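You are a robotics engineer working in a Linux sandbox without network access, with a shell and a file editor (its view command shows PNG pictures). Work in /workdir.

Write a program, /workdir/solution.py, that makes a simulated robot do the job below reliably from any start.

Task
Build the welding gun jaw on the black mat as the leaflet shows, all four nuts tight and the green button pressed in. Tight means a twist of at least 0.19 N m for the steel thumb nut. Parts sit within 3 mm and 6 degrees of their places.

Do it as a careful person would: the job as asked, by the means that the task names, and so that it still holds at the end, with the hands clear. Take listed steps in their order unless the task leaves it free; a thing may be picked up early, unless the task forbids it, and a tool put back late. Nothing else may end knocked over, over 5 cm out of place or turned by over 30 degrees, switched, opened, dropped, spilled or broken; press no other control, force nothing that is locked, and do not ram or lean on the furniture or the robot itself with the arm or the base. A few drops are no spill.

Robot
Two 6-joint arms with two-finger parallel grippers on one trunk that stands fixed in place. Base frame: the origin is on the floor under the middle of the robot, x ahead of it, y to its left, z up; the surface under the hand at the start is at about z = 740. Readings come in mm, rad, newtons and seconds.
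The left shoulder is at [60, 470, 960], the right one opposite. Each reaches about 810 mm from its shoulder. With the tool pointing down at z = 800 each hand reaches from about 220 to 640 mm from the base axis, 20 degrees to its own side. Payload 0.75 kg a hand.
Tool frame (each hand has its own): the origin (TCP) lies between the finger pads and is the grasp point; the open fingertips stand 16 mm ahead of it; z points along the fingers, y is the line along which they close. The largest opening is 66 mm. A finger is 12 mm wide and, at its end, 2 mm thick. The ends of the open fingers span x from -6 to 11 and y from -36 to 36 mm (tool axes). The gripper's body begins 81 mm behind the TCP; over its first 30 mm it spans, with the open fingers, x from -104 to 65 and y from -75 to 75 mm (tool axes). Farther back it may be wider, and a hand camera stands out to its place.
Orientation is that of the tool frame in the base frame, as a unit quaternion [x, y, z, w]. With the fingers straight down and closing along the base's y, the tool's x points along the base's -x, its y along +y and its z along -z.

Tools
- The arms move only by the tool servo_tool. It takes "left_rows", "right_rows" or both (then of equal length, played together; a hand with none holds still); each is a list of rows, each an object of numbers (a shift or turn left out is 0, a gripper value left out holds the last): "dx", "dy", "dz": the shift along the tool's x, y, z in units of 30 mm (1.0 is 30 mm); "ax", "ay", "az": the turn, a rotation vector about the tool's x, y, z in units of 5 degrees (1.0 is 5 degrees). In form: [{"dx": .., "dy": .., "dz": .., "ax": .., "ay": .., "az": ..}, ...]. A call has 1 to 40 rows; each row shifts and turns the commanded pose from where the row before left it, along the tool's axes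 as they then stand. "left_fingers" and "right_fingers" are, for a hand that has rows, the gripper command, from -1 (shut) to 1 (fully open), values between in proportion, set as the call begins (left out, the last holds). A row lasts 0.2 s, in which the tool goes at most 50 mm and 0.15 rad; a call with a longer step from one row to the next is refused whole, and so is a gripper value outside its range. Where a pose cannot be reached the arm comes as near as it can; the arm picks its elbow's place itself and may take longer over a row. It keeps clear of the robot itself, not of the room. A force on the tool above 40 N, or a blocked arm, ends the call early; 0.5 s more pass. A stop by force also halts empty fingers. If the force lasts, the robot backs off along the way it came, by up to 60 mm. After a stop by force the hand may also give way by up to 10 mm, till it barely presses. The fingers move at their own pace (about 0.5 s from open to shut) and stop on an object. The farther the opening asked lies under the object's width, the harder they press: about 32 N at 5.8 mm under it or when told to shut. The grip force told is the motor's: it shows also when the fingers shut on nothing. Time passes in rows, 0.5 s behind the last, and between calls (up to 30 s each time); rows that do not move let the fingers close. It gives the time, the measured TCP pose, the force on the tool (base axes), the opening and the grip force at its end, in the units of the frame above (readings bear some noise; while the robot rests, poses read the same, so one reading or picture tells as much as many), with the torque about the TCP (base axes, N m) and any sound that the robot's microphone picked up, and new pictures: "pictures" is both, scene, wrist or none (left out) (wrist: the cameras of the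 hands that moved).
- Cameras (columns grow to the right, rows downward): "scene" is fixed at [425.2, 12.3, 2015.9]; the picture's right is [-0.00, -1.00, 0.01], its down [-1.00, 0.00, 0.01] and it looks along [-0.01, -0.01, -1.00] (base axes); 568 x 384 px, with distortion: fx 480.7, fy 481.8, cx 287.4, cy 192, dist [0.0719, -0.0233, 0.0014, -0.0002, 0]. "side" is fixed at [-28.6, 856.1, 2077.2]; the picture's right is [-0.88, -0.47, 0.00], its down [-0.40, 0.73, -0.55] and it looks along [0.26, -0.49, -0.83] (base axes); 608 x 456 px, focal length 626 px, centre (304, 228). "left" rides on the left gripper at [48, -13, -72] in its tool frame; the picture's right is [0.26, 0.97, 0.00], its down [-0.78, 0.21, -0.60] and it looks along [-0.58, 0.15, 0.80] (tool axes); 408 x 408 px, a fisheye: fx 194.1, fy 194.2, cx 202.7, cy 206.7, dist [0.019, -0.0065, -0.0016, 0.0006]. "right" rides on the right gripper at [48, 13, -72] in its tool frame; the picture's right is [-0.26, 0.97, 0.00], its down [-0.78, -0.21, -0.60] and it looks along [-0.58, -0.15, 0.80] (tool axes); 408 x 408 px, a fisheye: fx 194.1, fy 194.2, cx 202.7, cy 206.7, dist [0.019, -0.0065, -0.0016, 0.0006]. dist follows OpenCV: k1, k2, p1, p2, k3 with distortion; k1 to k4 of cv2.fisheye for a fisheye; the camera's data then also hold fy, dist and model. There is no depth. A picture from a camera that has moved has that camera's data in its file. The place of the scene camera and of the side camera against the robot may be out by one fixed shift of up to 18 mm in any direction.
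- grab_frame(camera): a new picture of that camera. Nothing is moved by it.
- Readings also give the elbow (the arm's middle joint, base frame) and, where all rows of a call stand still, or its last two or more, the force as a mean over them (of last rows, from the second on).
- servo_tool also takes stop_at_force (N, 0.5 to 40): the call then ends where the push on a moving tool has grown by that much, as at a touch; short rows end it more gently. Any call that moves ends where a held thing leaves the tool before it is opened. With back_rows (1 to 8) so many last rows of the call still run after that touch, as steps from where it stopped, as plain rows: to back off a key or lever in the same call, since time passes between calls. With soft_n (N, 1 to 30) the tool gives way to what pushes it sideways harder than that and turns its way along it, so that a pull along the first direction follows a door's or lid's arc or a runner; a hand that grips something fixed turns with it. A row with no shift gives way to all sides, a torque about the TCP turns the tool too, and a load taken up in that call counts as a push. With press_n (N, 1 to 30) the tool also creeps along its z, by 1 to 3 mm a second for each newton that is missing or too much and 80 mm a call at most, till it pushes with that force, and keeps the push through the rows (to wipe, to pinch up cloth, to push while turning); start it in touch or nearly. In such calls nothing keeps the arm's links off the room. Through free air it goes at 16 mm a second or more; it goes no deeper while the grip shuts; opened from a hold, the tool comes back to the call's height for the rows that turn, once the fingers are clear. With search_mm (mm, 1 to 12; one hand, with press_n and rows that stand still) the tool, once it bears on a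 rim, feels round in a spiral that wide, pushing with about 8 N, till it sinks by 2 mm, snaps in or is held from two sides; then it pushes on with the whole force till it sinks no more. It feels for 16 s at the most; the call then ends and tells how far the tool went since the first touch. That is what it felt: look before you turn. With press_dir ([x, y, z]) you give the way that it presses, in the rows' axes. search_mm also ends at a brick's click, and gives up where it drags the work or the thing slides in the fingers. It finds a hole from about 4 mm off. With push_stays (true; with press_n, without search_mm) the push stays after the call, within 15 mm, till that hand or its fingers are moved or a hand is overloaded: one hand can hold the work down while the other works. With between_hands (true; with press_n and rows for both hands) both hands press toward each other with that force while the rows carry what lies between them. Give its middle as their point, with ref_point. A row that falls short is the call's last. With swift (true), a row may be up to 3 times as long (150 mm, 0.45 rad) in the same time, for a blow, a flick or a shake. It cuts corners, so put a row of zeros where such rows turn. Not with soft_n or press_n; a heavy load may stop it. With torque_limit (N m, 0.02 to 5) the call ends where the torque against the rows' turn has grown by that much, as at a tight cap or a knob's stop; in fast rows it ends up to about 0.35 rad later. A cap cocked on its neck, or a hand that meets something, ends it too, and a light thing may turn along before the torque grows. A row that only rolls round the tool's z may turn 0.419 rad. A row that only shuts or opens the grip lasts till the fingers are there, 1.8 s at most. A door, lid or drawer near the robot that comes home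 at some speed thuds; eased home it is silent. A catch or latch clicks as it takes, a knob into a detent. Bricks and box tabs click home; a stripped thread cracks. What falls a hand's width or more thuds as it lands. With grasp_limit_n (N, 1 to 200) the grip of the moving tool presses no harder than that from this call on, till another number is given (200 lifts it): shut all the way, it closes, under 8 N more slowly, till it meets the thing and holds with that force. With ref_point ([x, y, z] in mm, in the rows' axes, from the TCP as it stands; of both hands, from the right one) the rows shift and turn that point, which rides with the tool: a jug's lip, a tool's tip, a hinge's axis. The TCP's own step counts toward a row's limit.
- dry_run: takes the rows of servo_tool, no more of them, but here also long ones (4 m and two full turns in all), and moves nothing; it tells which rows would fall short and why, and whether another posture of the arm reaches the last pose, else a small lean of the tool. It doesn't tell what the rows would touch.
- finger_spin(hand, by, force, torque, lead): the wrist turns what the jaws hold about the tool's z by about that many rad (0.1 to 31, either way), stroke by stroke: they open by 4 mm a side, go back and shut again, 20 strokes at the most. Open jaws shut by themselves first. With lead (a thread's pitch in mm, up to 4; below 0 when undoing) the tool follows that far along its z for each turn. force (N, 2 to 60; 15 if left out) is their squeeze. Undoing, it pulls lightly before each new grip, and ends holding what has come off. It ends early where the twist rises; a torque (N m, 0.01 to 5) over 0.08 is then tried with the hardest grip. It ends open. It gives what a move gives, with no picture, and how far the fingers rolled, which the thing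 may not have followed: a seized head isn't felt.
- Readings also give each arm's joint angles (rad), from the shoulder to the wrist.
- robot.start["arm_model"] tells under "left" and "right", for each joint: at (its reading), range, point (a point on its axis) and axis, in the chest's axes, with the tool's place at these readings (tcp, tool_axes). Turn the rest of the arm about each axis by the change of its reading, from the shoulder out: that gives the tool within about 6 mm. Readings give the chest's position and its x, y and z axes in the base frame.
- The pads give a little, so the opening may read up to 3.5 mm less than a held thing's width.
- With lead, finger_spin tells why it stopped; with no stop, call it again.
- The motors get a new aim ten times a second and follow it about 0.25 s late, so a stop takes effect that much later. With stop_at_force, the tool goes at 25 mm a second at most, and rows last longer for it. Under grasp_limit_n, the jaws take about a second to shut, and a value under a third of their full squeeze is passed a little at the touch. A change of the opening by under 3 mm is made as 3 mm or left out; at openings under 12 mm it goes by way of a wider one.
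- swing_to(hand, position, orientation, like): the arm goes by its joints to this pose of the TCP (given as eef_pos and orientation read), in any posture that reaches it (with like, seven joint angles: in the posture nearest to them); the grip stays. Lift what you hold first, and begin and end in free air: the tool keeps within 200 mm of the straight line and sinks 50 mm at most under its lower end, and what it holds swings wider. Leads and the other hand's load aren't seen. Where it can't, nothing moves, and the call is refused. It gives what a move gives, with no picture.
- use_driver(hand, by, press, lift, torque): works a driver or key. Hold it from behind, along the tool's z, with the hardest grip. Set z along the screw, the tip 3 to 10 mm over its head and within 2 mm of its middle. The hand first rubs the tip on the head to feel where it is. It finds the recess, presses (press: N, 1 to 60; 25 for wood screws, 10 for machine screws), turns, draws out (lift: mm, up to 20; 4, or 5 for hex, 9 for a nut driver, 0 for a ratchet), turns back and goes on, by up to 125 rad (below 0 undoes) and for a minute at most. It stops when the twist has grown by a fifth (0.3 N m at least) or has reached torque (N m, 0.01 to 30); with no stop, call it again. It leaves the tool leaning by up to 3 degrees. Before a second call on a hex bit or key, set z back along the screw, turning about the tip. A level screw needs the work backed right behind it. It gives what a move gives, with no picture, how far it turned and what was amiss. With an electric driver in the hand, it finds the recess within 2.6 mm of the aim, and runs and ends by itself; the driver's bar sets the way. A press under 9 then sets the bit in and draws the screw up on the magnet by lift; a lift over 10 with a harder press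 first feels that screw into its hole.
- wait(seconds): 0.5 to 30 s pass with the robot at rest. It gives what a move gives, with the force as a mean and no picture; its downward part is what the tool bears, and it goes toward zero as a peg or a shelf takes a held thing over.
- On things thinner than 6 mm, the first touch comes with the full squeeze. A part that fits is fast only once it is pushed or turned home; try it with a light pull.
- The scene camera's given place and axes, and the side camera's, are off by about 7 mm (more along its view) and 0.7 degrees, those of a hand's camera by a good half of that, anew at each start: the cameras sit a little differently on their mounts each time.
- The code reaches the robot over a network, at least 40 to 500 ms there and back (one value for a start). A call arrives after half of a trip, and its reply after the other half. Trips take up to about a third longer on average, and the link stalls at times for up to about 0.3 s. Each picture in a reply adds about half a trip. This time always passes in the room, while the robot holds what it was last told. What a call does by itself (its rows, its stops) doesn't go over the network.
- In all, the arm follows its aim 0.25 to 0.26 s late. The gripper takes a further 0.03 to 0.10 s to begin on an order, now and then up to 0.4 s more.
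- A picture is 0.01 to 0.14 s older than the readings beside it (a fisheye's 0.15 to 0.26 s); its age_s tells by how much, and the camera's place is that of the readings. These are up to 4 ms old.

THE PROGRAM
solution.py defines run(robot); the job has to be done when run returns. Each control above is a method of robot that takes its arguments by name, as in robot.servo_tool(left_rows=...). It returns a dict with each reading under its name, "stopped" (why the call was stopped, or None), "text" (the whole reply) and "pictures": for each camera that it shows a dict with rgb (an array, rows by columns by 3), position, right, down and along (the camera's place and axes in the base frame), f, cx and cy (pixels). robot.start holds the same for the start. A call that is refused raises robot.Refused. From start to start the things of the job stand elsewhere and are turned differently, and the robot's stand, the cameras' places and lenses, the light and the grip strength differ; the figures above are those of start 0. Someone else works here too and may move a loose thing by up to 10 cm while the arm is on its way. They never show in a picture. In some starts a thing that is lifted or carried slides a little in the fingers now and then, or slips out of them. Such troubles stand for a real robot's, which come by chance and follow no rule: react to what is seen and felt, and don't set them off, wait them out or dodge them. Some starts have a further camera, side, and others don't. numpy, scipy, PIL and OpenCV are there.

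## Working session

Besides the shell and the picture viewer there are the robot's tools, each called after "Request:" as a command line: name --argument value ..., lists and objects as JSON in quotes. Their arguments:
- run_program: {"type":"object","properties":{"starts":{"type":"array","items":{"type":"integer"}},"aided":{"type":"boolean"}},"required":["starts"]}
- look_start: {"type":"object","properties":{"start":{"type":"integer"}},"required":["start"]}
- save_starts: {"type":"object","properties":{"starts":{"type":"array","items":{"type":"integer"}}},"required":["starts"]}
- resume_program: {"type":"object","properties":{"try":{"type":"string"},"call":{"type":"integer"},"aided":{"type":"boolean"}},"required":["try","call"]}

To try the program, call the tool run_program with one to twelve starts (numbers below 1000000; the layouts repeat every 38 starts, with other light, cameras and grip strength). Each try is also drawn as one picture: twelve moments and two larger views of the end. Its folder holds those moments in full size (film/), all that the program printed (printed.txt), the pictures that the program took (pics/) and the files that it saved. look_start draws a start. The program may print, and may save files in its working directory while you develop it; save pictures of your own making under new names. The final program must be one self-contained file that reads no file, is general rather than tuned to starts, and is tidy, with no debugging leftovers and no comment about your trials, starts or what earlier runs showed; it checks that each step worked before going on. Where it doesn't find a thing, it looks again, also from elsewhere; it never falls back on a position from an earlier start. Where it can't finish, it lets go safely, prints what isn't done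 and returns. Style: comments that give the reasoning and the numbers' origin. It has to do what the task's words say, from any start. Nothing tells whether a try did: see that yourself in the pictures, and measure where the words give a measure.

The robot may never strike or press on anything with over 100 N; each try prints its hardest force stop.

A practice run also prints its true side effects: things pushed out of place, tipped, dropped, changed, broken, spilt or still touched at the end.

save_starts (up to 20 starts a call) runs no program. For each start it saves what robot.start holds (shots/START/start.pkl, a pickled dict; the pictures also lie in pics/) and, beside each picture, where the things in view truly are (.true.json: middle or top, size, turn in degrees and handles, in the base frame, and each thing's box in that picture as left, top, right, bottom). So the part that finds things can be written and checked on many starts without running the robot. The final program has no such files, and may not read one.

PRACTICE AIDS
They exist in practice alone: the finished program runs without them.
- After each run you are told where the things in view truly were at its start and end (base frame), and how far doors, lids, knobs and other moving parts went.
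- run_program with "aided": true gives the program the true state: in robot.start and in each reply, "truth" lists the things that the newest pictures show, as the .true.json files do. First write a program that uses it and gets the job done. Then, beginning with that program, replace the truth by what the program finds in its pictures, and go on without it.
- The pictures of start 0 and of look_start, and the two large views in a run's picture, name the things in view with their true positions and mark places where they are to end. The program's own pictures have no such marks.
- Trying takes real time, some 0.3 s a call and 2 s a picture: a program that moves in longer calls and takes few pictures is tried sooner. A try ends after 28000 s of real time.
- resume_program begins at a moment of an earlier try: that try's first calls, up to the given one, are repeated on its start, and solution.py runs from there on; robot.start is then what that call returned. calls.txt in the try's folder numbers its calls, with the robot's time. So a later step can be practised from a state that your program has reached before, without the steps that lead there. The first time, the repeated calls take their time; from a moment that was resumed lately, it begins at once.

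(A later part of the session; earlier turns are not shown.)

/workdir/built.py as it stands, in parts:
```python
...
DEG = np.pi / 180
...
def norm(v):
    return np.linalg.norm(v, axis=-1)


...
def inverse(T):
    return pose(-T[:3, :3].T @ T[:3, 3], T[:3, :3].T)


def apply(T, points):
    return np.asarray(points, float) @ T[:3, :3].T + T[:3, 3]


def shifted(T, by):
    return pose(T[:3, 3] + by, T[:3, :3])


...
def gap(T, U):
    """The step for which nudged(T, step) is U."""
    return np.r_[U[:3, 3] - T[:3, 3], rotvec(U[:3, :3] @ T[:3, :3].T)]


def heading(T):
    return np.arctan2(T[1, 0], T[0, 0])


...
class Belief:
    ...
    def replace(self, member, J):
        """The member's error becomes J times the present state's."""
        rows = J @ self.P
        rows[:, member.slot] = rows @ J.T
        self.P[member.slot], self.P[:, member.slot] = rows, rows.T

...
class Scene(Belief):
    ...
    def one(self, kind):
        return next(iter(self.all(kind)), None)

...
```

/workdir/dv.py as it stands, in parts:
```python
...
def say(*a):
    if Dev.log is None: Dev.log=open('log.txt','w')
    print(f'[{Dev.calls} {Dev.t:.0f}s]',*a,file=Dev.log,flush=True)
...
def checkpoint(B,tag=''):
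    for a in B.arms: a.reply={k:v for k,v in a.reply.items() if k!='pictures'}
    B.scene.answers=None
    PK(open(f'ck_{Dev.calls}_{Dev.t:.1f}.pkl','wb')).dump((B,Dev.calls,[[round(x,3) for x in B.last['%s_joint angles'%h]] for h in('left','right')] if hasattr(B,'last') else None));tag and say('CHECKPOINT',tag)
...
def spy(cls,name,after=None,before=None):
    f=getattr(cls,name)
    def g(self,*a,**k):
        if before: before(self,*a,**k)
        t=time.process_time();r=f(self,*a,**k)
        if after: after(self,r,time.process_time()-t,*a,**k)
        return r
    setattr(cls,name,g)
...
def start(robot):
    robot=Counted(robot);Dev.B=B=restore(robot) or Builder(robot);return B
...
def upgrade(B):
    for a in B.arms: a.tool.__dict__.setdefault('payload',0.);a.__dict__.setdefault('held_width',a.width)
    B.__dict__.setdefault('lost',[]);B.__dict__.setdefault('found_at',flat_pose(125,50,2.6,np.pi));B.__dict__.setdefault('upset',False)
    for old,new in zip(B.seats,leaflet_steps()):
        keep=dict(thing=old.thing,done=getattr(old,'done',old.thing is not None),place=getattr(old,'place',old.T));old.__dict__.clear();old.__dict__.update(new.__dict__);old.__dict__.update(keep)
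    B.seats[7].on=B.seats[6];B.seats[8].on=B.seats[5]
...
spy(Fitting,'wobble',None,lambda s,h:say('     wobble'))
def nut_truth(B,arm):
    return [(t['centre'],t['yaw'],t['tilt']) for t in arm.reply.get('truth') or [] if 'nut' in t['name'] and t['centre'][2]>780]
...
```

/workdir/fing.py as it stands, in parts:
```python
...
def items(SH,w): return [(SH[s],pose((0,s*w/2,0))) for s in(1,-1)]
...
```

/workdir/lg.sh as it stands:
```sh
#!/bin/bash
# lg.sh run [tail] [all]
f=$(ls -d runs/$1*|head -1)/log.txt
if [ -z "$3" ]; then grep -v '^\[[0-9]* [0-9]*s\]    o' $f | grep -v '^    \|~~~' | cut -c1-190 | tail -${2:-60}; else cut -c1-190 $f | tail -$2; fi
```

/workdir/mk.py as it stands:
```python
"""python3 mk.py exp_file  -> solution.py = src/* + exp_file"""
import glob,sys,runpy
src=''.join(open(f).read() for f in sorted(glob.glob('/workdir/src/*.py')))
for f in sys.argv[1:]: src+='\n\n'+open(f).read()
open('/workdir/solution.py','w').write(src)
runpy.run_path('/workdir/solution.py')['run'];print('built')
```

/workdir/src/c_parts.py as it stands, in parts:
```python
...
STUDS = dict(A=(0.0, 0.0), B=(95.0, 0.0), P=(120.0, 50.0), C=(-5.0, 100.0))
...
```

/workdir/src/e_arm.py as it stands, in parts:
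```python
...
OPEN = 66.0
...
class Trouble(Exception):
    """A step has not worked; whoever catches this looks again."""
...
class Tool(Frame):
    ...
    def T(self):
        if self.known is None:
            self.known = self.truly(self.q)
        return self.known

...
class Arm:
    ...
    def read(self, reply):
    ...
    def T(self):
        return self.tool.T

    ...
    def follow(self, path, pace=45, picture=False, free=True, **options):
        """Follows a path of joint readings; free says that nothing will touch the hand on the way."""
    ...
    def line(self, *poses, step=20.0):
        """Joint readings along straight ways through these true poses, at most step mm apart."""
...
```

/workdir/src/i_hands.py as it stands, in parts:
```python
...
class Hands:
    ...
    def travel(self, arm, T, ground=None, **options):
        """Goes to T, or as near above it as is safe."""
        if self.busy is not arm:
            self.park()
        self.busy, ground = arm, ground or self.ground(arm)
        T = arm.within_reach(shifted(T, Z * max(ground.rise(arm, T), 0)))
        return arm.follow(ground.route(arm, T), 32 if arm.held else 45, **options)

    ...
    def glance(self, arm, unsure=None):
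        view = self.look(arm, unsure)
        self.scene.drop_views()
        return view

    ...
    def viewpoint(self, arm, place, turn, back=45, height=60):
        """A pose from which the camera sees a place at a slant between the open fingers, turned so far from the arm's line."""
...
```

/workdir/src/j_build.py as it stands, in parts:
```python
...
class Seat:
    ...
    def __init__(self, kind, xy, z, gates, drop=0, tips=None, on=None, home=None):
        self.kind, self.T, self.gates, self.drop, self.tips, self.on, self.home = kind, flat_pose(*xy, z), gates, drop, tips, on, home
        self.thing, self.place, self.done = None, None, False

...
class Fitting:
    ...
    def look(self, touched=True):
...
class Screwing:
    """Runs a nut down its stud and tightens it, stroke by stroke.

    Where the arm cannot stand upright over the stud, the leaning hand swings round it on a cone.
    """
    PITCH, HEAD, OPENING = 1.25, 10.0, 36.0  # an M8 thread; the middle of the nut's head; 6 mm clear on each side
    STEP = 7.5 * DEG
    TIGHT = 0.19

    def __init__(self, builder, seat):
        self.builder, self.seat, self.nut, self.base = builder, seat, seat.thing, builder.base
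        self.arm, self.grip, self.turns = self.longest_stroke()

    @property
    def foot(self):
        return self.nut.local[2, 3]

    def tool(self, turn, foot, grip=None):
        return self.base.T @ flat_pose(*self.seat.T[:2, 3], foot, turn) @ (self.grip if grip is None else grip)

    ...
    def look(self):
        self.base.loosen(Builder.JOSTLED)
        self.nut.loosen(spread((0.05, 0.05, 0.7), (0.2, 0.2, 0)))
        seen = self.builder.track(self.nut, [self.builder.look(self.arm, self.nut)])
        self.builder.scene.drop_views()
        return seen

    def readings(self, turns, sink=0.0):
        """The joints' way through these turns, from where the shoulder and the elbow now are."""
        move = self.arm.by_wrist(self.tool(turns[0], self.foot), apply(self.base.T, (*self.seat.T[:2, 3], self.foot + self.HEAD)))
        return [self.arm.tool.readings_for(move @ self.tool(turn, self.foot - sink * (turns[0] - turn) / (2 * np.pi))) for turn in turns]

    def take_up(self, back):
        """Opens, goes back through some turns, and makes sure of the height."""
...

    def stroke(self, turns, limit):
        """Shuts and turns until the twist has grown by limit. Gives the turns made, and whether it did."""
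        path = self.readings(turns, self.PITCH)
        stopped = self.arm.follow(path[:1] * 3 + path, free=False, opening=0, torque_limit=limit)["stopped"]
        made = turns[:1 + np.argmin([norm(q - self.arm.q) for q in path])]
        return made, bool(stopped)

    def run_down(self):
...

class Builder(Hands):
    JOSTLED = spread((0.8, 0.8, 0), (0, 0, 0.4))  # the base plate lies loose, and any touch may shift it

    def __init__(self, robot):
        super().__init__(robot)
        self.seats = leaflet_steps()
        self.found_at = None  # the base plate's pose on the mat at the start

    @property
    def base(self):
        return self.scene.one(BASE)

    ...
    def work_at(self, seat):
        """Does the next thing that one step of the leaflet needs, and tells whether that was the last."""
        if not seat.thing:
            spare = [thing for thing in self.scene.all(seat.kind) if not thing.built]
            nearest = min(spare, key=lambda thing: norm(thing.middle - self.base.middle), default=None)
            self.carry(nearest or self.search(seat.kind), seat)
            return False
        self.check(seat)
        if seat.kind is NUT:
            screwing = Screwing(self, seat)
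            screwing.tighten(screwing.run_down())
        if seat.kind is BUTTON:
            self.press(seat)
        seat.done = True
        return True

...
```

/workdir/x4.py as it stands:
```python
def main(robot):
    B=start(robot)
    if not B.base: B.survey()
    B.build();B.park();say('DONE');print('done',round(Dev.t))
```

```bash
cd /workdir; ./lg.sh 033 250 all | grep -v "TRUE (\|    o" | cut -c1-150 | tail -130
```

```text
[429 1472s]      gate 58.0 h 54.7 miss [-0.6   0.62  0.31 -0.25  0.43]
[431 1475s] SEAT 17 thumb nut
[432 1476s]   RESULT [-0.46  0.23  0.81] z 54.8 tilt 0.6 base [399.23  68.95] -88.0
[432 1476s]     TRUE steel thumb nut [ 3.1  1.6 59.4] yaw -89.0 tilt 0 foot/top [51.7 67.7]
[432 1476s]     TRUE steel thumb nut [123.9  50.4  62.3] yaw 51.0 tilt 0 foot/top [54.7 70.7]
[432 1476s]     TRUE steel thumb nut [98.1  0.3 59.3] yaw 168.0 tilt 0 foot/top [51.7 67.7]
[432 1476s]   stroke right lean 15 arc 142.49999999999997 cpu0.2
[436 1491s]    foot 55.7 miss [-1.2  1.2 -0.8] base [399.9  67.8] -87.9
[437 1499s]    made 142 False M0.06 F[-4.4 -5.2  0.3] w23.5
[438 1505s]    foot 55.6 miss [ 3.4 -0.1 -0.2] base [399.7  67.8] -88.2
[439 1512s]    made 142 False M0.03 F[-9.4 -9.3  2.2] w23.8
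[440 1518s]    foot 55.0 miss [ 0.5 -0.6 -0.2] base [399.9  67.7] -88.3
[441 1526s]    made 142 False M0.03 F[-6.2 -5.2 -0.1] w23.9
[442 1531s]    foot 54.6 miss [ 0.6  1.  -0. ] base [399.9  67.6] -88.5
[443 1537s]    made 142 False M0.04 F[-2.3 -4.  -1.2] w23.5
[444 1543s]    foot 54.3 miss [0.3 0.1 1.8] base [399.9  67.6] -88.6
[445 1550s]    made 142 False M0.09 F[-5.5 -5.3 -0.6] w23.5
[446 1556s]    foot 53.7 miss [-0.7 -0.3 -0.1] base [400.   67.4] -88.6
[447 1557s]    REPLY servo_tool stopped in row 3 (right hand): the torque grew by the amount asked; the commanded pose is now the measured one stopped
[447 1557s]    made 0 True M-0.02 F[3.3 3.6 4.5] w23.9
[449 1560s]    foot 53.5 miss [ 1.5 -0.8 -2.9] base [399.9  67.1] -88.7
[450 1567s]    made 142 False M0.04 F[ -9.3 -10.7   5.5] w23.9
[451 1573s]    foot 52.8 miss [ 0.6  0.2 -0.2] base [400.   66.5] -88.8
[452 1578s]    made 142 False M0.04 F[-7.4 -9.   1.7] w23.9
[453 1584s]    foot 52.3 miss [ 0.1 -0.1 -0.4] base [400.   66.2] -88.8
[454 1591s]    made 142 False M0.06 F[-6.7 -7.1  2. ] w23.4
[455 1597s]    foot 51.8 miss [0.8 0.2 0.4] base [400.1  65.8] -88.9
[456 1605s]    made 142 False M0.05 F[-7.9 -7.3  0.9] w23.5
[457 1611s]    foot 51.3 miss [ 2.  -0.4  0.2] base [400.   65.9] -88.9
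[458 1618s]    made 142 False M0.04 F[-7.5 -8.   1.7] w23.9
[459 1624s]    foot 50.7 miss [ 1.2 -0.1 -0.4] base [400.1  65.8] -89.0
[460 1630s]    made 142 False M0.08 F[-3.5 -2.7 -1.6] w23.9
[461 1636s]    foot 50.1 miss [ 0.9 -0.6  0.8] base [400.2  65.8] -89.1
[462 1645s]    made 142 False M0.04 F[-5.  -6.9  1.7] w23.4
[463 1650s]    foot 49.7 miss [0.  0.1 0.3] base [400.1  65.7] -89.3
[464 1659s]    made 142 False M0.08 F[-7.  -6.8  0.7] w23.5
[465 1665s]    foot 49.2 miss [-0.7 -0.2  0.7] base [400.2  65.8] -89.4
[466 1673s]    made 142 False M0.07 F[-5.1 -5.8  1.5] w23.8
[467 1678s]    foot 48.8 miss [ 1.5 -1.8 -0.2] base [400.2  65.5] -89.7
[468 1688s]    made 142 False M0.04 F[-7.6 -7.7  1.5] w23.5
[469 1694s]    foot 48.3 miss [-0.5  0.1  0. ] base [400.  65.] -89.8
[470 1702s]    made 142 False M0.17 F[-3.  -7.9  0.6] w23.9
[471 1708s]    foot 48.1 miss [-0.8  1.9 -0.1] base [400.1  64.7] -90.0
[472 1716s]    made 142 False M0.23 F[-5.4 -7.6  0.9] w23.9
[473 1722s]    foot 48.2 miss [ 0.7 -0.7  0.5] base [400.3  64.8] -90.1
[474 1725s]    REPLY servo_tool stopped in row 8 (right hand): the torque grew by the amount asked; the commanded pose is now the measured one stopped
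[474 1725s]    made 15 True M-0.23 F[-1.9 -0.8 -1.6] w23.4
[476 1728s]    foot 47.8 miss [ 0.   2.1 -2.7] base [399.9  64.7] -90.0
[477 1733s]    made 75 False M0.13 F[-10.   -9.4   4.1] w23.5
[478 1737s]    foot 47.9 miss [3.6 1.5 0.2] base [399.7  64.3] -90.2
[479 1741s]    made 75 False M0.24 F[-6.  -6.5 -0.4] w23.4
[481 1746s]    foot 48.0 miss [0.1 0.5 0.5] base [400.   64.5] -90.0
[482 1750s]    made 75 False M0.23 F[-8.2 -8.7  0.2] w23.4
[484 1756s]    foot 47.9 miss [-2.6 -2.1 -2.6] base [400.1  64.5] -90.1
[485 1760s]    made 75 False M0.05 F[-6.2 -6.8  0.5] w23.5
[486 1762s] SEAT 18 thumb nut
[490 1776s]   confirm True [403. 460. 748.] [('nut', 115, 0.85, 0), ('nut', 106, 0.67, 180), ('nut', 64, 0.62, 73)] cpu0.3
[490 1776s]   plan left cost 1.17 tilt 7 q6 -1 open 40 rise 0.0  -> GOAL [500.  69. 797.] tilt 7 q6 150 open 40 rise 0.0  cpu0.1
[493 1783s]   hold w23.5 mid [ 4.34 -0.01 13.49]
[494 1784s]   plan left cost 1.14  -> GOAL [500.  69. 797.] tilt 7 q6 150 open 40 rise 0.0  cpu0.0
[496 1796s]      gate 58.0 h 71.6 miss [-2.65  1.58 -0.21  0.34  0.41]
[497 1797s]      gate 58.0 h 58.3 miss [-0.46 -0.22 -0.81  0.67  0.27]
[498 1801s]      gate 58.0 h 55.1 miss [ 0.06  0.07 -0.26  0.13  0.36]
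[500 1804s] SEAT 18 thumb nut
[501 1805s]   RESULT [-0.23  0.08  1.76] z 55.8 tilt 0.6 base [399.32  64.81] -90.7
[501 1805s]     TRUE steel thumb nut [ 2.8  0.7 59.4] yaw -71.0 tilt 0 foot/top [51.7 67.7]
[501 1805s]     TRUE steel thumb nut [123.2  50.2  54.3] yaw 21.0 tilt 0 foot/top [46.7 62.7]
[501 1805s]     TRUE steel thumb nut [97.8 -0.1 59.3] yaw -178.0 tilt 0 foot/top [51.7 67.7]
[501 1805s]     TRUE steel thumb nut [ -1.4 100.6  62.4] yaw 86.0 tilt 0 foot/top [54.7 70.7]
[501 1805s]   stroke left lean 10 arc 157.49999999999997 cpu0.1
[504 1817s]    foot 54.5 miss [-0.1  0.4  0. ] base [399.2  65.1] -91.0
[505 1823s]    made 157 False M0.05 F[-8.8  7.2  1.5] w23.5
[507 1831s]    foot 54.1 miss [-0.4  0.4  0.8] base [399.5  65. ] -91.1
[508 1838s]    made 157 False M0.06 F[-9.7  8.2  3.6] w23.5
[509 1844s]    foot 53.6 miss [ 0.3 -0.1 -1.8] base [399.3  65.1] -91.0
[510 1850s]    made 157 False M0.04 F[-7.1  3.3  0.2] w23.8
[511 1856s]    foot 53.1 miss [-0.7  0.4 -0.7] base [399.8  65.1] -91.2
[512 1864s]    made 157 False M0.08 F[-12.7   9.3   2. ] w24.0
[513 1870s]    foot 52.7 miss [-0.7  0.9  0.1] base [400.2  65. ] -91.3
[514 1878s]    made 157 False M0.11 F[-9.5  7.6  0.6] w23.6
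[515 1884s]    foot 52.0 miss [-0.4  0.5 -0.4] base [400.4  65.1] -91.4
[516 1894s]    made 157 False M0.04 F[-11.    6.7   1.3] w23.4
[517 1900s]    foot 51.5 miss [-1.3  0.3 -0. ] base [400.8  65. ] -91.6
[518 1909s]    made 157 False M0.09 F[-11.9   6.8  -0.1] w23.5
[519 1915s]    foot 51.0 miss [-0.9  0.2 -0.7] base [401.   64.9] -91.8
[520 1924s]    made 157 False M0.03 F[-9.   5.7 -0.6] w23.5
[521 1930s]    foot 50.4 miss [-1.   1.1  1.2] base [401.5  64.9] -91.9
[522 1938s]    made 157 False M0.06 F[-9.2  5.6 -0.3] w23.8
[523 1944s]    foot 49.8 miss [-1.2  1.1  0.1] base [401.7  64.9] -92.0
[524 1953s]    made 157 False M0.1 F[-11.1   7.    2. ] w23.9
[525 1959s]    foot 49.4 miss [-0.3  0.1  0.5] base [401.9  64.8] -92.1
[526 1967s]    made 157 False M0.08 F[-9.7  7.3  0.4] w23.5
[527 1973s]    foot 48.8 miss [-1.2  1.1  0.9] base [402.7  64.8] -92.2
[528 1976s]    REPLY servo_tool stopped in row 8 (left hand): the torque grew by the amount asked; the commanded pose is now the measured one stopped 
[528 1976s]    made 22 True M-0.04 F[-4.   2.9 -2.8] w23.5
[530 1979s]    foot 48.7 miss [ 1.3 -0.2 -1.1] base [402.2  64.3] -91.9
[531 1984s]    made 75 False M0.06 F[-11.9   9.5   3.8] w23.4
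[532 1988s]    foot 48.4 miss [ 0.5 -1.1 -1.4] base [402.   64.1] -91.8
[533 1991s]    made 75 False M0.08 F[-10.    7.9  -0.4] w23.9
[534 1995s]    foot 48.3 miss [-0.1 -2.2  1.3] base [402.2  64. ] -91.9
[535 2000s]    made 75 False M0.05 F[-6.6  4.8  0.7] w23.5
[536 2004s]    foot 48.0 miss [-0.4 -0.4  0.3] base [403.   63.8] -92.3
[537 2008s]    made 75 False M0.06 F[-9.  7.  0.] w23.9
[538 2010s] SEAT 19 green button
[540 2016s]   confirm True [612. 210. 747.] [('button', 104, 0.98, 1), ('button', 66, 0.52, 179), ('button', 53, 0.55, 92)] cpu0.5
[540 2016s]   plan left cost 1.44 tilt 16 q6 6 open 36 rise 0.0  -> GOAL [496.  10. 786.] tilt 15 q6 1 open 36 rise 0.0  cpu0.1
[543 2023s]   hold w18.4 mid [ 4.28  0.04 17.39]
[544 2026s]   plan left cost 1.26  -> GOAL [496.  10. 786.] tilt 14 q6 1 open 36 rise 0.0  cpu0.0
[545 2030s]      gate 46 h 88.9 miss [-0.66  1.41  0.14 -0.21  0.44]
[546 2032s]      gate 46 h 50.7 miss [ 1.1  -0.72  0.08 -0.06 -0.15]
[547 2035s]      gate 46 h 43.0 miss [ 0.74  0.59  0.3   0.19 -0.21]
[549 2038s] SEAT 19 green button
[550 2039s]   RESULT [-0.38  0.27 -1.41] z 41.6 tilt 0.8 base [403.72  64.02] -92.7
[550 2039s]     TRUE green trigger button [53.5 96.9 50.4] yaw 93.0 tilt 0 foot/top [41.7 60.7]
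[550 2039s]   plan left cost 1.26  -> GOAL [497.  10. 784.] tilt 13 q6 2 open 16 rise 0.0  cpu0.0
[553 2046s]    REPLY servo_tool None heard: snap
[558 2057s] SLIDE [-0.28  9.84  0.    0.01  0.09  3.05]
[558 2057s]   plan left cost 1.19 tilt 15 q6 50 open 35 rise 0.0  -> GOAL [404.  74. 781.] tilt 15 q6 48 open 35 rise 0.0  cpu0.1
[570 2079s]   slide False [ 1.16  1.17 -0.07  0.    0.18  0.57]
[570 2079s] SLIDE [ 1.16  1.17 -0.07  0.    0.18  0.57]
[570 2079s]   plan left cost 1.18 tilt 15 q6 49 open 35 rise 0.0  -> GOAL [404.  74. 781.] tilt 15 q6 48 open 35 rise 0.0  cpu0.0
[582 2099s]   slide False [ 0.1   0.64  0.07 -0.04  0.19  0.5 ]
[582 2099s] SLIDE [ 0.1   0.64  0.07 -0.04  0.19  0.5 ]
[582 2099s]   slide True [ 0.1   0.64  0.07 -0.04  0.19  0.5 ]
[584 2106s] DONE
```

View /workdir/runs/033_start1/film.png

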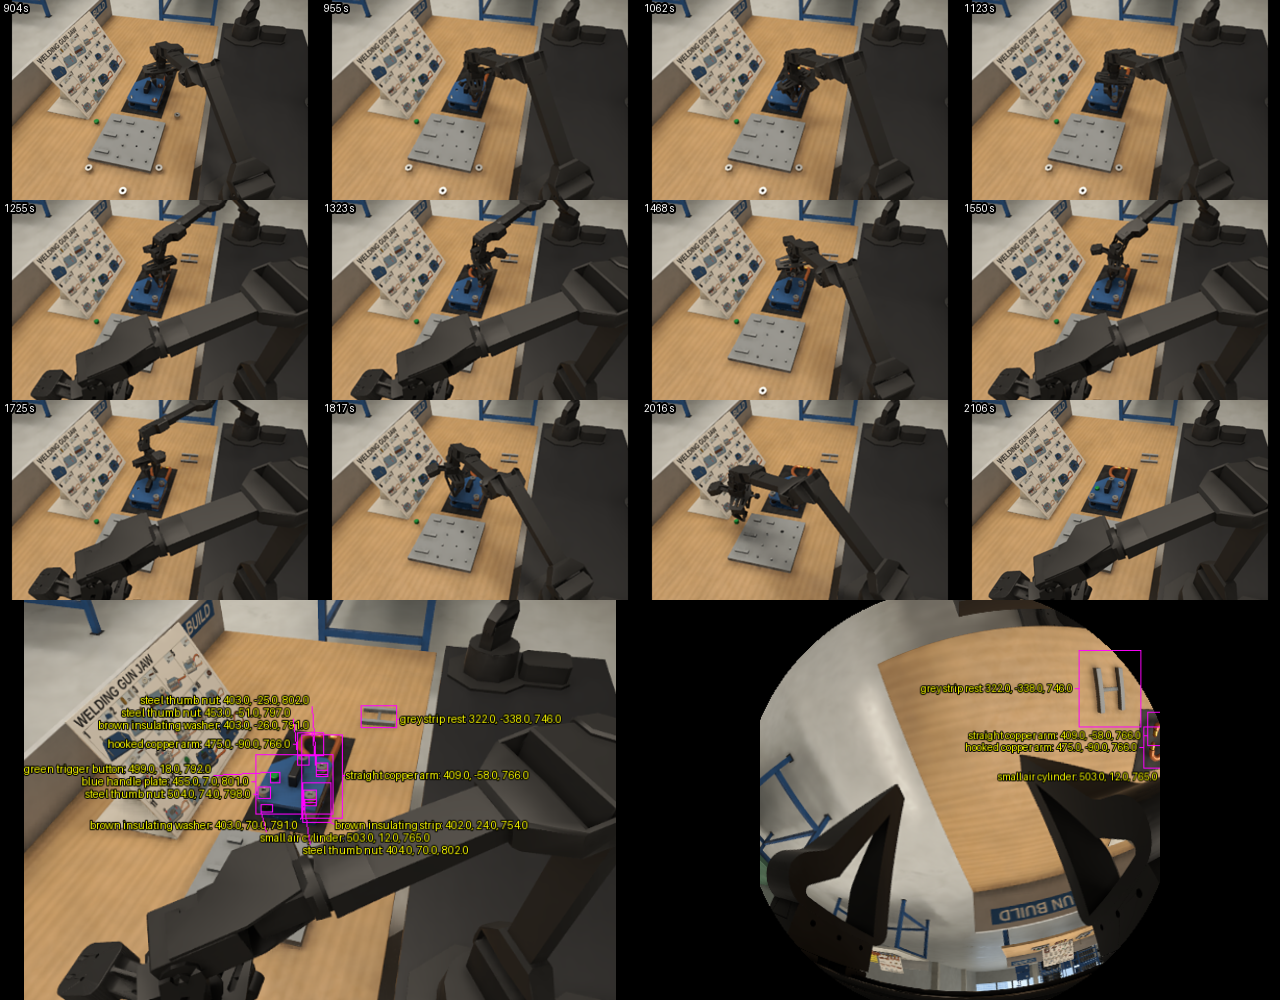

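```bash
cd /workdir; ls runs/033_start1/ck*; cat > x9.py <<'E'
def allnuts(B,arm):
    out={}
    for t in arm.reply.get('truth') or []:
        if 'nut' in t['name']:
            p=apply(inverse(B.base.T),t['centre']);out[min(STUDS,key=lambda k:norm(p[:2]-STUDS[k]))]=(t['yaw'],t['foot_top_z'][0])
        if 'handle' in t['name']: out['top']=(t['yaw'],t['tilt'],t['foot_top_z'])
    return dict(sorted(out.items()))
def overview(B,tag):
    arm=B.busy;B.travel(arm,B.viewpoint(arm,B.base.middle+20*Z,0,20,150),picture=True,opening=OPEN);say(tag,allnuts(B,arm));B.glance(arm)
def main(robot):
    B=start(robot);overview(B,'begin')
    for k in (15,18,16,17,15):
        seat=B.seats[k];S=Screwing(B,seat);arm=S.arm
        turns=S.turns[max(len(S.turns)//2-7,0):][:15]
        B.travel(arm,S.tool(turns[0],S.foot),opening=S.OPENING,picture=True);S.look()
        for rep in range(3 if k==18 else 2):
            S.take_up(turns[::-1] if rep else turns[:1])
            path=S.readings(turns)
            arm.follow(path[:1]*4,free=False,opening=0)
            for q in path[1:]:
                arm.follow([q],free=False,picture=True)
                say('   step',k,f'turn {heading(arm.T)/DEG:.0f}',arm.reply[arm.side+'_wrist_torque'],arm.width,arm.reply[arm.side+'_grip_force'],allnuts(B,arm).get('ABPC'[k-15]))
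        arm.follow([arm.q]*3+arm.line(shifted(arm.T,25*Z)),15,opening=S.OPENING)
        overview(B,f'after {k}')
    for _ in range(5):
        robot.wait(seconds=30);arm=B.busy;arm.follow([],picture=True);say('wait',allnuts(B,arm))
    checkpoint(B,'end')
E
python3 mk.py dv.py x9.py
```

```text
runs/033_start1/ck_418_0.0.pkl
runs/033_start1/ck_431_1474.9.pkl
runs/033_start1/ck_486_1762.2.pkl
runs/033_start1/ck_500_1803.9.pkl
runs/033_start1/ck_538_2010.1.pkl
runs/033_start1/ck_549_2038.3.pkl
runs/033_start1/ck_558_2057.0.pkl
runs/033_start1/ck_570_2079.1.pkl
runs/033_start1/ck_582_2098.9.pkl
built
```

Request:
resume_program --try "033_start1" --call 582 --aided true

```text
start 1: the program ran to its end; ended at 2589 s after 207 calls; force stops 0; side effects: none; picture: runs/034_start1/film.png
truly, at the start (base frame, mm): brown insulating strip middle [294.0, -340.0, 755.0], turned -86.0 degrees; white insulating sleeve middle [248.0, 92.0, 755.0], turned -121.0 degrees; white thrust washer middle [530.0, 337.0, 769.0], turned -90.0 degrees; brown insulating washer middle [530.0, 187.0, 768.0], turned -90.0 degrees; brown insulating strip middle [352.0, -336.0, 755.0], turned -86.0 degrees; white insulating sleeve middle [362.0, 170.0, 773.0], turned 4.0 degrees; white thrust washer middle [530.0, 262.0, 769.0], turned -90.0 degrees; brown insulating washer middle [475.0, 187.0, 768.0], turned -90.0 degrees; straight copper arm middle [293.0, -88.0, 749.0], turned -85.0 degrees; brass pivot bush middle [602.0, 365.0, 755.0], turned 129.0 degrees; hooked copper arm middle [280.0, 257.0, 749.0], turned -90.0 degrees; small air cylinder middle [416.0, -351.0, 754.0], turned -103.0 degrees; steel link pin middle [584.0, -32.0, 751.0], turned 41.0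 degrees; black spacer middle [222.0, 237.0, 749.0], turned 93.0 degrees; blue handle plate middle [604.0, -393.0, 760.0], turned -52.0 degrees; green trigger button middle [614.0, 205.0, 749.0], turned 109.0 degrees
truly, at the end (base frame, mm): brown insulating washer middle [400.0, -24.0, 791.0], turned -136.0 degrees; brown insulating strip middle [400.0, 25.0, 754.0], turned 89.0 degrees; brown insulating washer middle [401.0, 71.0, 791.0], turned -120.0 degrees; straight copper arm middle [405.0, -57.0, 766.0], turned -92.0 degrees; hooked copper arm middle [470.0, -89.0, 766.0], turned -92.0 degrees; small air cylinder middle [501.0, 12.0, 765.0], turned -91.0 degrees; blue handle plate middle [452.0, 8.0, 801.0], turned -91.0 degrees; green trigger button middle [497.0, 18.0, 792.0], turned 94.0 degrees; steel thumb nut middle [402.0, 71.0, 802.0], turned -90.0 degrees; steel thumb nut middle [449.0, -50.0, 797.0], turned 19.0 degrees; steel thumb nut middle [400.0, -24.0, 802.0], turned -176.0 degrees; steel thumb nut middle [502.0, 74.0, 797.0], turned 67.0 degrees; blue stud plate middle [452.0, 9.0, 775.0], turned -91.0 degrees; grey parts board middle [455.0, 262.0, 754.0], turned -90.0 degrees; leaflet middle [746.0, -17.0, 873.0], turned -91.0 degrees; grey strip rest middle [322.0, -338.0, 746.0], turned -86.0 degrees
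```

```bash
cd /workdir; python3 - <<'E'
import re
prev=None;out=''
for l in open('runs/034_start1/log.txt'):
    m=re.match(r'\[(\d+) (\d+)s\]\s+step (\d+) turn (\S+) \[(.*?)\] (\S+) (\S+) \((\S+), (\S+)\)',l)
    if m:
        out+=f"{m[4]}:{m[5].split(',')[2].strip()}/{float(m[8]):.0f}/{m[6]} "
        k=m[3];g=m[7]
    else:
        if out: print('  nut',k,'grip',g,out);out=''
        if '    o' not in l and 'TRUE' not in l: print(l[:230].rstrip())
E
```

```text
[582 0s] restored /workdir/runs/033_start1/ck_582_2098.9.pkl 0.022999999999999896
[583 2102s] begin {'A': (-66.0, 794.0), 'B': (-176.0, 794.0), 'C': (-148.0, 790.0), 'P': (23.0, 789.0), 'top': (-90.0, 0, [781.0, 822.0])}
[583 2102s]   stroke left lean 1 arc 322.5 cpu0.3
[585 2108s]    foot 52.1 miss [ 1.7 -0.9 -1.7] base [402.3  72.5] -90.4
  nut 15 grip 24.9 173:0.16/-67/24.0 165:0.04/-68/23.8 158:0.15/-68/23.4 150:0.2/-72/23.5 143:0.2/-74/23.8 135:0.1/-75/24.0 127:0.01/-75/23.6 120:0.12/-75/23.4 113:0.21/-76/23.6 105:0.14/-76/23.9 98:0.05/-77/23.8 90:0.13/-77/23.4 83:0.3/-77/23.6 76:0.18/-78/23.9 
[601 2133s]    foot 52.1 miss [-2.   3.3 -0.9] base [402.3  72.4] -90.4
  nut 15 grip 25.0 173:0.2/-78/23.5 165:0.13/-79/23.9 158:0.11/-79/23.9 150:0.04/-79/23.5 143:0.23/-79/23.5 136:0.16/-80/23.8 128:0.11/-80/23.9 120:0.01/-80/23.6 113:0.16/-80/23.4 106:0.24/-81/23.8 98:0.12/-81/23.9 90:0.04/-81/23.6 83:0.21/-81/23.4 76:0.23/-81/23.8 
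[618 2158s] after 15 {'A': (-82.0, 794.0), 'B': (-176.0, 794.0), 'C': (-148.0, 790.0), 'P': (22.0, 789.0), 'top': (-91.0, 0, [781.0, 822.0])}
[618 2158s]   stroke left lean 1 arc 322.49999999999994 cpu0.2
[620 2165s]    foot 48.1 miss [-1.7  2.7 -2.7] base [402.3  73.1] -90.5
  nut 18 grip 25.1 -180:0.02/-157/23.8 172:0.05/-170/23.5 165:0.03/-178/23.5 158:0.03/175/23.5 150:0.04/167/23.5 142:0.05/159/23.5 135:0.05/152/23.4 127:0.01/144/23.4 120:0.02/137/23.4 113:0.11/130/23.4 105:0.1/122/23.4 98:0.12/115/23.5 91:0.07/107/23.5 83:0.17/100/23.5 
[637 2191s]    foot 47.8 miss [ 0.1  1.1 -1.8] base [402.9  73.3] -90.7
  nut 18 grip 25.1 180:0.0/100/23.5 173:0.16/98/23.4 165:0.18/91/23.4 158:0.21/85/23.5 150:0.2/78/23.5 143:0.27/73/23.6 136:0.17/73/23.9 128:0.02/73/23.8 120:0.11/73/23.4 113:0.21/72/23.5 105:0.19/71/23.9 98:0.13/71/23.9 90:0.17/71/23.3 82:0.21/71/23.4 
[653 2216s]    foot 47.6 miss [-0.6  0.2  1.1] base [401.8  73.5] -90.3
  nut 18 grip 24.6 -180:0.06/71/23.5 174:0.22/71/23.5 166:0.2/70/23.8 158:0.16/70/23.9 150:0.03/70/23.6 143:0.18/70/23.4 136:0.22/69/23.8 128:0.12/68/24.0 120:0.05/68/23.8 113:0.18/68/23.4 106:0.24/68/23.8 98:0.16/68/24.0 90:0.06/68/23.8 83:0.09/68/23.3 
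[670 2242s] after 18 {'A': (-81.0, 794.0), 'B': (-175.0, 794.0), 'C': (68.0, 789.0), 'P': (23.0, 789.0), 'top': (-90.0, 0, [781.0, 821.0])}
[670 2242s]   stroke right lean 1 arc 322.5 cpu0.2
[674 2257s]    foot 52.7 miss [ 0.1  1.8 -1.3] base [400.7  73.5] -90.0
  nut 16 grip 25.5 -82:0.21/-175/23.9 -89:0.14/-175/23.9 -97:0.13/-175/23.5 -104:0.3/-175/23.5 -112:0.22/-175/23.9 -120:0.1/-175/23.9 -127:0.03/-175/23.5 -134:0.26/-175/23.5 -142:0.24/-175/23.9 -149:0.12/-175/23.9 -157:0.1/-175/23.5 -164:0.26/-175/23.5 -172:0.22/-175/23.9 -180:0.12/-175/23.9 
[690 2282s]    foot 52.8 miss [-2.1 -1.3 -1.6] base [400.8  73.5] -90.1
  nut 16 grip 24.9 -82:0.14/-175/23.9 -90:0.12/-175/23.9 -97:0.09/-175/23.5 -104:0.3/-175/23.5 -112:0.22/-176/23.9 -120:0.1/-176/23.9 -127:0.08/-176/23.5 -134:0.31/-176/23.5 -142:0.17/-176/23.9 -149:0.1/-176/23.9 -157:0.07/-176/23.5 -164:0.34/-176/23.5 -172:0.22/-176/23.9 -180:0.08/-176/23.9 
[707 2308s] after 16 {'A': (-81.0, 794.0), 'B': (-176.0, 794.0), 'C': (68.0, 789.0), 'P': (23.0, 789.0), 'top': (-90.0, 0, [781.0, 821.0])}
[707 2308s]   stroke right lean 15 arc 142.49999999999997 cpu0.1
[709 2314s]    foot 48.2 miss [2.  0.2 0.4] base [400.3  72.7] -90.1
  nut 17 grip 25.6 -59:0.24/23/23.8 -67:0.2/22/23.9 -75:0.14/22/23.8 -82:0.2/22/23.4 -89:0.29/22/23.8 -97:0.19/22/24.0 -105:0.05/22/23.8 -112:0.21/22/23.4 -119:0.25/22/23.6 -127:0.17/21/23.9 -135:0.09/21/23.8 -142:0.11/21/23.4 -149:0.22/21/23.5 -157:0.18/21/23.9 
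[725 2339s]    foot 48.4 miss [ 1.6  1.5 -1. ] base [400.3  72.1] -90.6
  nut 17 grip 24.7 -59:0.3/21/23.6 -67:0.23/20/23.9 -75:0.11/20/23.8 -82:0.17/20/23.5 -89:0.36/20/23.5 -97:0.22/20/23.9 -105:0.12/20/23.9 -112:0.1/20/23.5 -119:0.27/20/23.5 -127:0.15/19/23.9 -135:0.09/19/23.9 -142:0.13/19/23.5 -149:0.28/19/23.5 -157:0.21/19/23.9 
[742 2364s] after 17 {'A': (-82.0, 794.0), 'B': (-176.0, 794.0), 'C': (68.0, 789.0), 'P': (19.0, 789.0), 'top': (-91.0, 0, [781.0, 821.0])}
[742 2364s]   stroke left lean 1 arc 322.5 cpu0.2
[746 2380s]    foot 52.2 miss [-2.5  0.2  1.2] base [400.3  73.9] -91.0
  nut 15 grip 24.9 172:0.2/-82/23.4 165:0.16/-83/23.8 158:0.16/-83/24.0 149:0.09/-84/23.8 142:0.09/-84/23.4 135:0.23/-85/23.5 128:0.15/-86/23.9 120:0.11/-86/23.9 112:0.14/-86/23.5 105:0.23/-86/23.5 98:0.2/-87/23.9 90:0.09/-87/23.9 82:0.08/-87/23.5 75:0.25/-87/23.5 
[762 2404s]    foot 52.3 miss [ 1.9 -0.7 -0.5] base [400.4  73.9] -91.1
  nut 15 grip 25.5 172:0.01/-87/23.5 165:0.26/-88/23.5 157:0.25/-88/23.9 150:0.16/-88/23.9 142:0.04/-88/23.5 135:0.18/-88/23.5 128:0.19/-89/23.8 120:0.12/-89/23.9 112:-0.01/-89/23.6 105:0.14/-89/23.4 97:0.25/-90/23.8 90:0.14/-90/23.9 82:0.04/-90/23.8 75:0.24/-90/23.3 
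[779 2430s] after 15 {'A': (-90.0, 794.0), 'B': (-176.0, 794.0), 'C': (67.0, 789.0), 'P': (19.0, 789.0), 'top': (-91.0, 0, [781.0, 821.0])}
[780 2462s] wait {'A': (-90.0, 794.0), 'B': (-176.0, 794.0), 'C': (67.0, 789.0), 'P': (19.0, 789.0), 'top': (-91.0, 0, [781.0, 821.0])}
[781 2493s] wait {'A': (-90.0, 794.0), 'B': (-176.0, 794.0), 'C': (67.0, 789.0), 'P': (19.0, 789.0), 'top': (-91.0, 0, [781.0, 821.0])}
[782 2525s] wait {'A': (-90.0, 794.0), 'B': (-176.0, 794.0), 'C': (67.0, 789.0), 'P': (19.0, 789.0), 'top': (-91.0, 0, [781.0, 821.0])}
[783 2557s] wait {'A': (-90.0, 794.0), 'B': (-176.0, 794.0), 'C': (67.0, 789.0), 'P': (19.0, 789.0), 'top': (-91.0, 0, [781.0, 821.0])}
[784 2589s] wait {'A': (-90.0, 794.0), 'B': (-176.0, 794.0), 'C': (67.0, 789.0), 'P': (19.0, 789.0), 'top': (-91.0, 0, [781.0, 821.0])}
[784 2589s] CHECKPOINT end
```

```bash
cd /workdir; python3 - <<'E'
f='src/j_build.py'
s=open(f).read()
a=s.index('    def stroke(self, turns, limit):');b=s.index('class Builder(Hands):')
s=s[:a]+'''    def stroke(self, turns, probes):
        """Shuts and turns, the last probes steps one by one. Gives the turns made, and the greatest twist felt after those steps."""
        arm, path, twists = self.arm, self.readings(turns, self.PITCH), [0]
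        split = max(len(path) - probes, 1)
        for part in [path[:1] * 3 + path[:split]] + [[q] for q in path[split:]]:
            reply = arm.follow(part, free=False, opening=0, torque_limit=self.MOST)
            twists.append(reply[arm.side + "_wrist_torque"][2] - self.IDLE)
            if reply["stopped"]:
                break
        return turns[:1 + np.argmin([norm(q - arm.q) for q in path])], max(twists)

    def tighten(self):
        """Turns the nut until it has borne the twist asked for in two strokes. Gives the greatest twist."""
        arm, twists, made = self.arm, [], None
        middle = self.turns[max(len(self.turns) // 2 - 7, 0):][:15]
        for _ in range(int(12 * 2 * np.pi / (self.turns[0] - self.turns[-1])) + 6):
            turns = middle if twists or self.seat.twist else self.turns
            if made is None:
                self.builder.travel(arm, self.tool(turns[0], self.foot), opening=self.OPENING, picture=True)
                self.look()
                made = turns[:1]
            self.take_up(np.linspace(made[-1], turns[0], int(abs(made[-1] - turns[0]) / self.STEP + 1.5)))
            # The head has twelve flats; where the pads slip over them, the twist peaks once in four steps.
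            made, twist = self.stroke(turns, 8 if turns is middle else 4 * (self.foot < self.seat.home + 3.5))
            self.nut.local = shifted(self.nut.local, Z * (made[-1] - made[0]) / (2 * np.pi) * self.PITCH * (turns is not middle))
            if self.foot < self.seat.home + 3.5 and (twists or twist > 0.6 * self.TIGHT):
                twists.append(twist)
            if sum(twist >= self.TIGHT for twist in twists) >= 2 or len(twists) >= 8:
                break
        arm.follow([arm.q] * 3 + arm.line(shifted(arm.T, 25 * Z)), 15, picture=True, opening=self.OPENING)
        if not twists:
            raise Trouble("the nut does not run down")
        return max(twists)


'''+s[b:]
s=s.replace('''    TIGHT = 0.19
''','''    TIGHT, MOST = 0.19, 0.32  # N m: as the task asks; where a stroke ends, to spare the thread
    IDLE = 0.04  # the wrist's own friction, as it reads while a free nut is turned
''')
s=s.replace('''            screwing = Screwing(self, seat)
            screwing.tighten(screwing.run_down())
''','''            seat.twist = Screwing(self, seat).tighten()
''')
s=s.replace("self.thing, self.place, self.done = None, None, False","self.thing, self.place, self.twist, self.done = None, None, 0, False")
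open(f,'w').write(s)
s=open('dv.py').read()
a=s.index('def nut_truth');
s=s[:a]+'''def allnuts(B,arm):
    out={}
    for t in arm.reply.get('truth') or []:
        if 'nut' in t['name'] and t['centre'][2]>780:
            p=apply(inverse(B.base.T),t['centre']);out[min(STUDS,key=lambda k:norm(p[:2]-STUDS[k]))]=(int(t['yaw']),int(t['foot_top_z'][0]))
        if 'handle' in t['name']: out['top']=(int(t['yaw']),t['tilt'],t['foot_top_z'])
    return dict(sorted(out.items())) or ''
spy(Screwing,'longest_stroke',lambda s,r,dt:say('  stroke',r[0].side,'lean',round(np.arcsin(r[1][0,2])/DEG),'arc',round((r[2][0]-r[2][-1])/DEG),f'cpu{dt:.1f}'))
spy(Screwing,'take_up',lambda s,r,dt,b:say(f'   foot {s.foot:.1f} miss',gap(s.tool(b[-1],s.foot),s.arm.T)[:3].round(1),'base',s.base.T[:2,3].round(1),round(heading(s.base.T)/DEG,1)))
spy(Screwing,'stroke',lambda s,r,dt,t,l:say(f'   made {(r[0][0]-r[0][-1])/DEG:.0f} M{r[1]:.2f} F{s.arm.force} w{s.arm.width}',s.arm.reply[s.arm.side+'_grip_force']))
spy(Screwing,'tighten',lambda s,r,dt:say(f'  TIGHT {r:.2f} foot {s.foot-s.seat.home:.1f}'))
spy(Screwing,'look',lambda s,r,dt:allnuts(s.builder,s.arm) and say('    TRUE',allnuts(s.builder,s.arm)))
'''
s=s.replace("place=getattr(old,'place',old.T))","place=getattr(old,'place',old.T),twist=getattr(old,'twist',0))")
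open('dv.py','w').write(s)
E
python3 mk.py dv.py x4.py
```

```text
built
```

Request:
resume_program --try "033_start1" --call 431 --aided true

```text
start 1: the program ran to its end; ended at 2207 s after 275 calls; force stops 0; side effects: none; picture: runs/035_start1/film.png
truly, at the start (base frame, mm): brown insulating strip middle [294.0, -340.0, 755.0], turned -86.0 degrees; white insulating sleeve middle [248.0, 92.0, 755.0], turned -121.0 degrees; white thrust washer middle [530.0, 337.0, 769.0], turned -90.0 degrees; brown insulating washer middle [530.0, 187.0, 768.0], turned -90.0 degrees; brown insulating strip middle [352.0, -336.0, 755.0], turned -86.0 degrees; white insulating sleeve middle [362.0, 170.0, 773.0], turned 4.0 degrees; white thrust washer middle [530.0, 262.0, 769.0], turned -90.0 degrees; brown insulating washer middle [475.0, 187.0, 768.0], turned -90.0 degrees; straight copper arm middle [293.0, -88.0, 749.0], turned -85.0 degrees; brass pivot bush middle [602.0, 365.0, 755.0], turned 129.0 degrees; hooked copper arm middle [280.0, 257.0, 749.0], turned -90.0 degrees; small air cylinder middle [416.0, -351.0, 754.0], turned -103.0 degrees; steel link pin middle [584.0, -32.0, 751.0], turned 41.0 degrees; black spacer middle [222.0, 237.0, 749.0], turned 93.0 degrees; blue handle plate middle [604.0, -393.0, 760.0], turned -52.0 degrees; green trigger button middle [614.0, 205.0, 749.0], turned 109.0 degrees
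truly, at the end (base frame, mm): brown insulating washer middle [403.0, -26.0, 791.0], turned -136.0 degrees; brown insulating strip middle [402.0, 23.0, 754.0], turned 89.0 degrees; brown insulating washer middle [404.0, 70.0, 791.0], turned -118.0 degrees; straight copper arm middle [409.0, -59.0, 766.0], turned -92.0 degrees; hooked copper arm middle [475.0, -90.0, 766.0], turned -90.0 degrees; small air cylinder middle [504.0, 12.0, 765.0], turned -90.0 degrees; blue handle plate middle [455.0, 7.0, 801.0], turned -90.0 degrees; green trigger button middle [499.0, 18.0, 792.0], turned 95.0 degrees; steel thumb nut middle [403.0, 69.0, 802.0], turned -74.0 degrees; steel thumb nut middle [453.0, -51.0, 797.0], turned 33.0 degrees; steel thumb nut middle [403.0, -26.0, 802.0], turned -176.0 degrees; steel thumb nut middle [503.0, 74.0, 797.0], turned 69.0 degrees; grey strip rest middle [322.0, -338.0, 746.0], turned -86.0 degrees
done 2207
```

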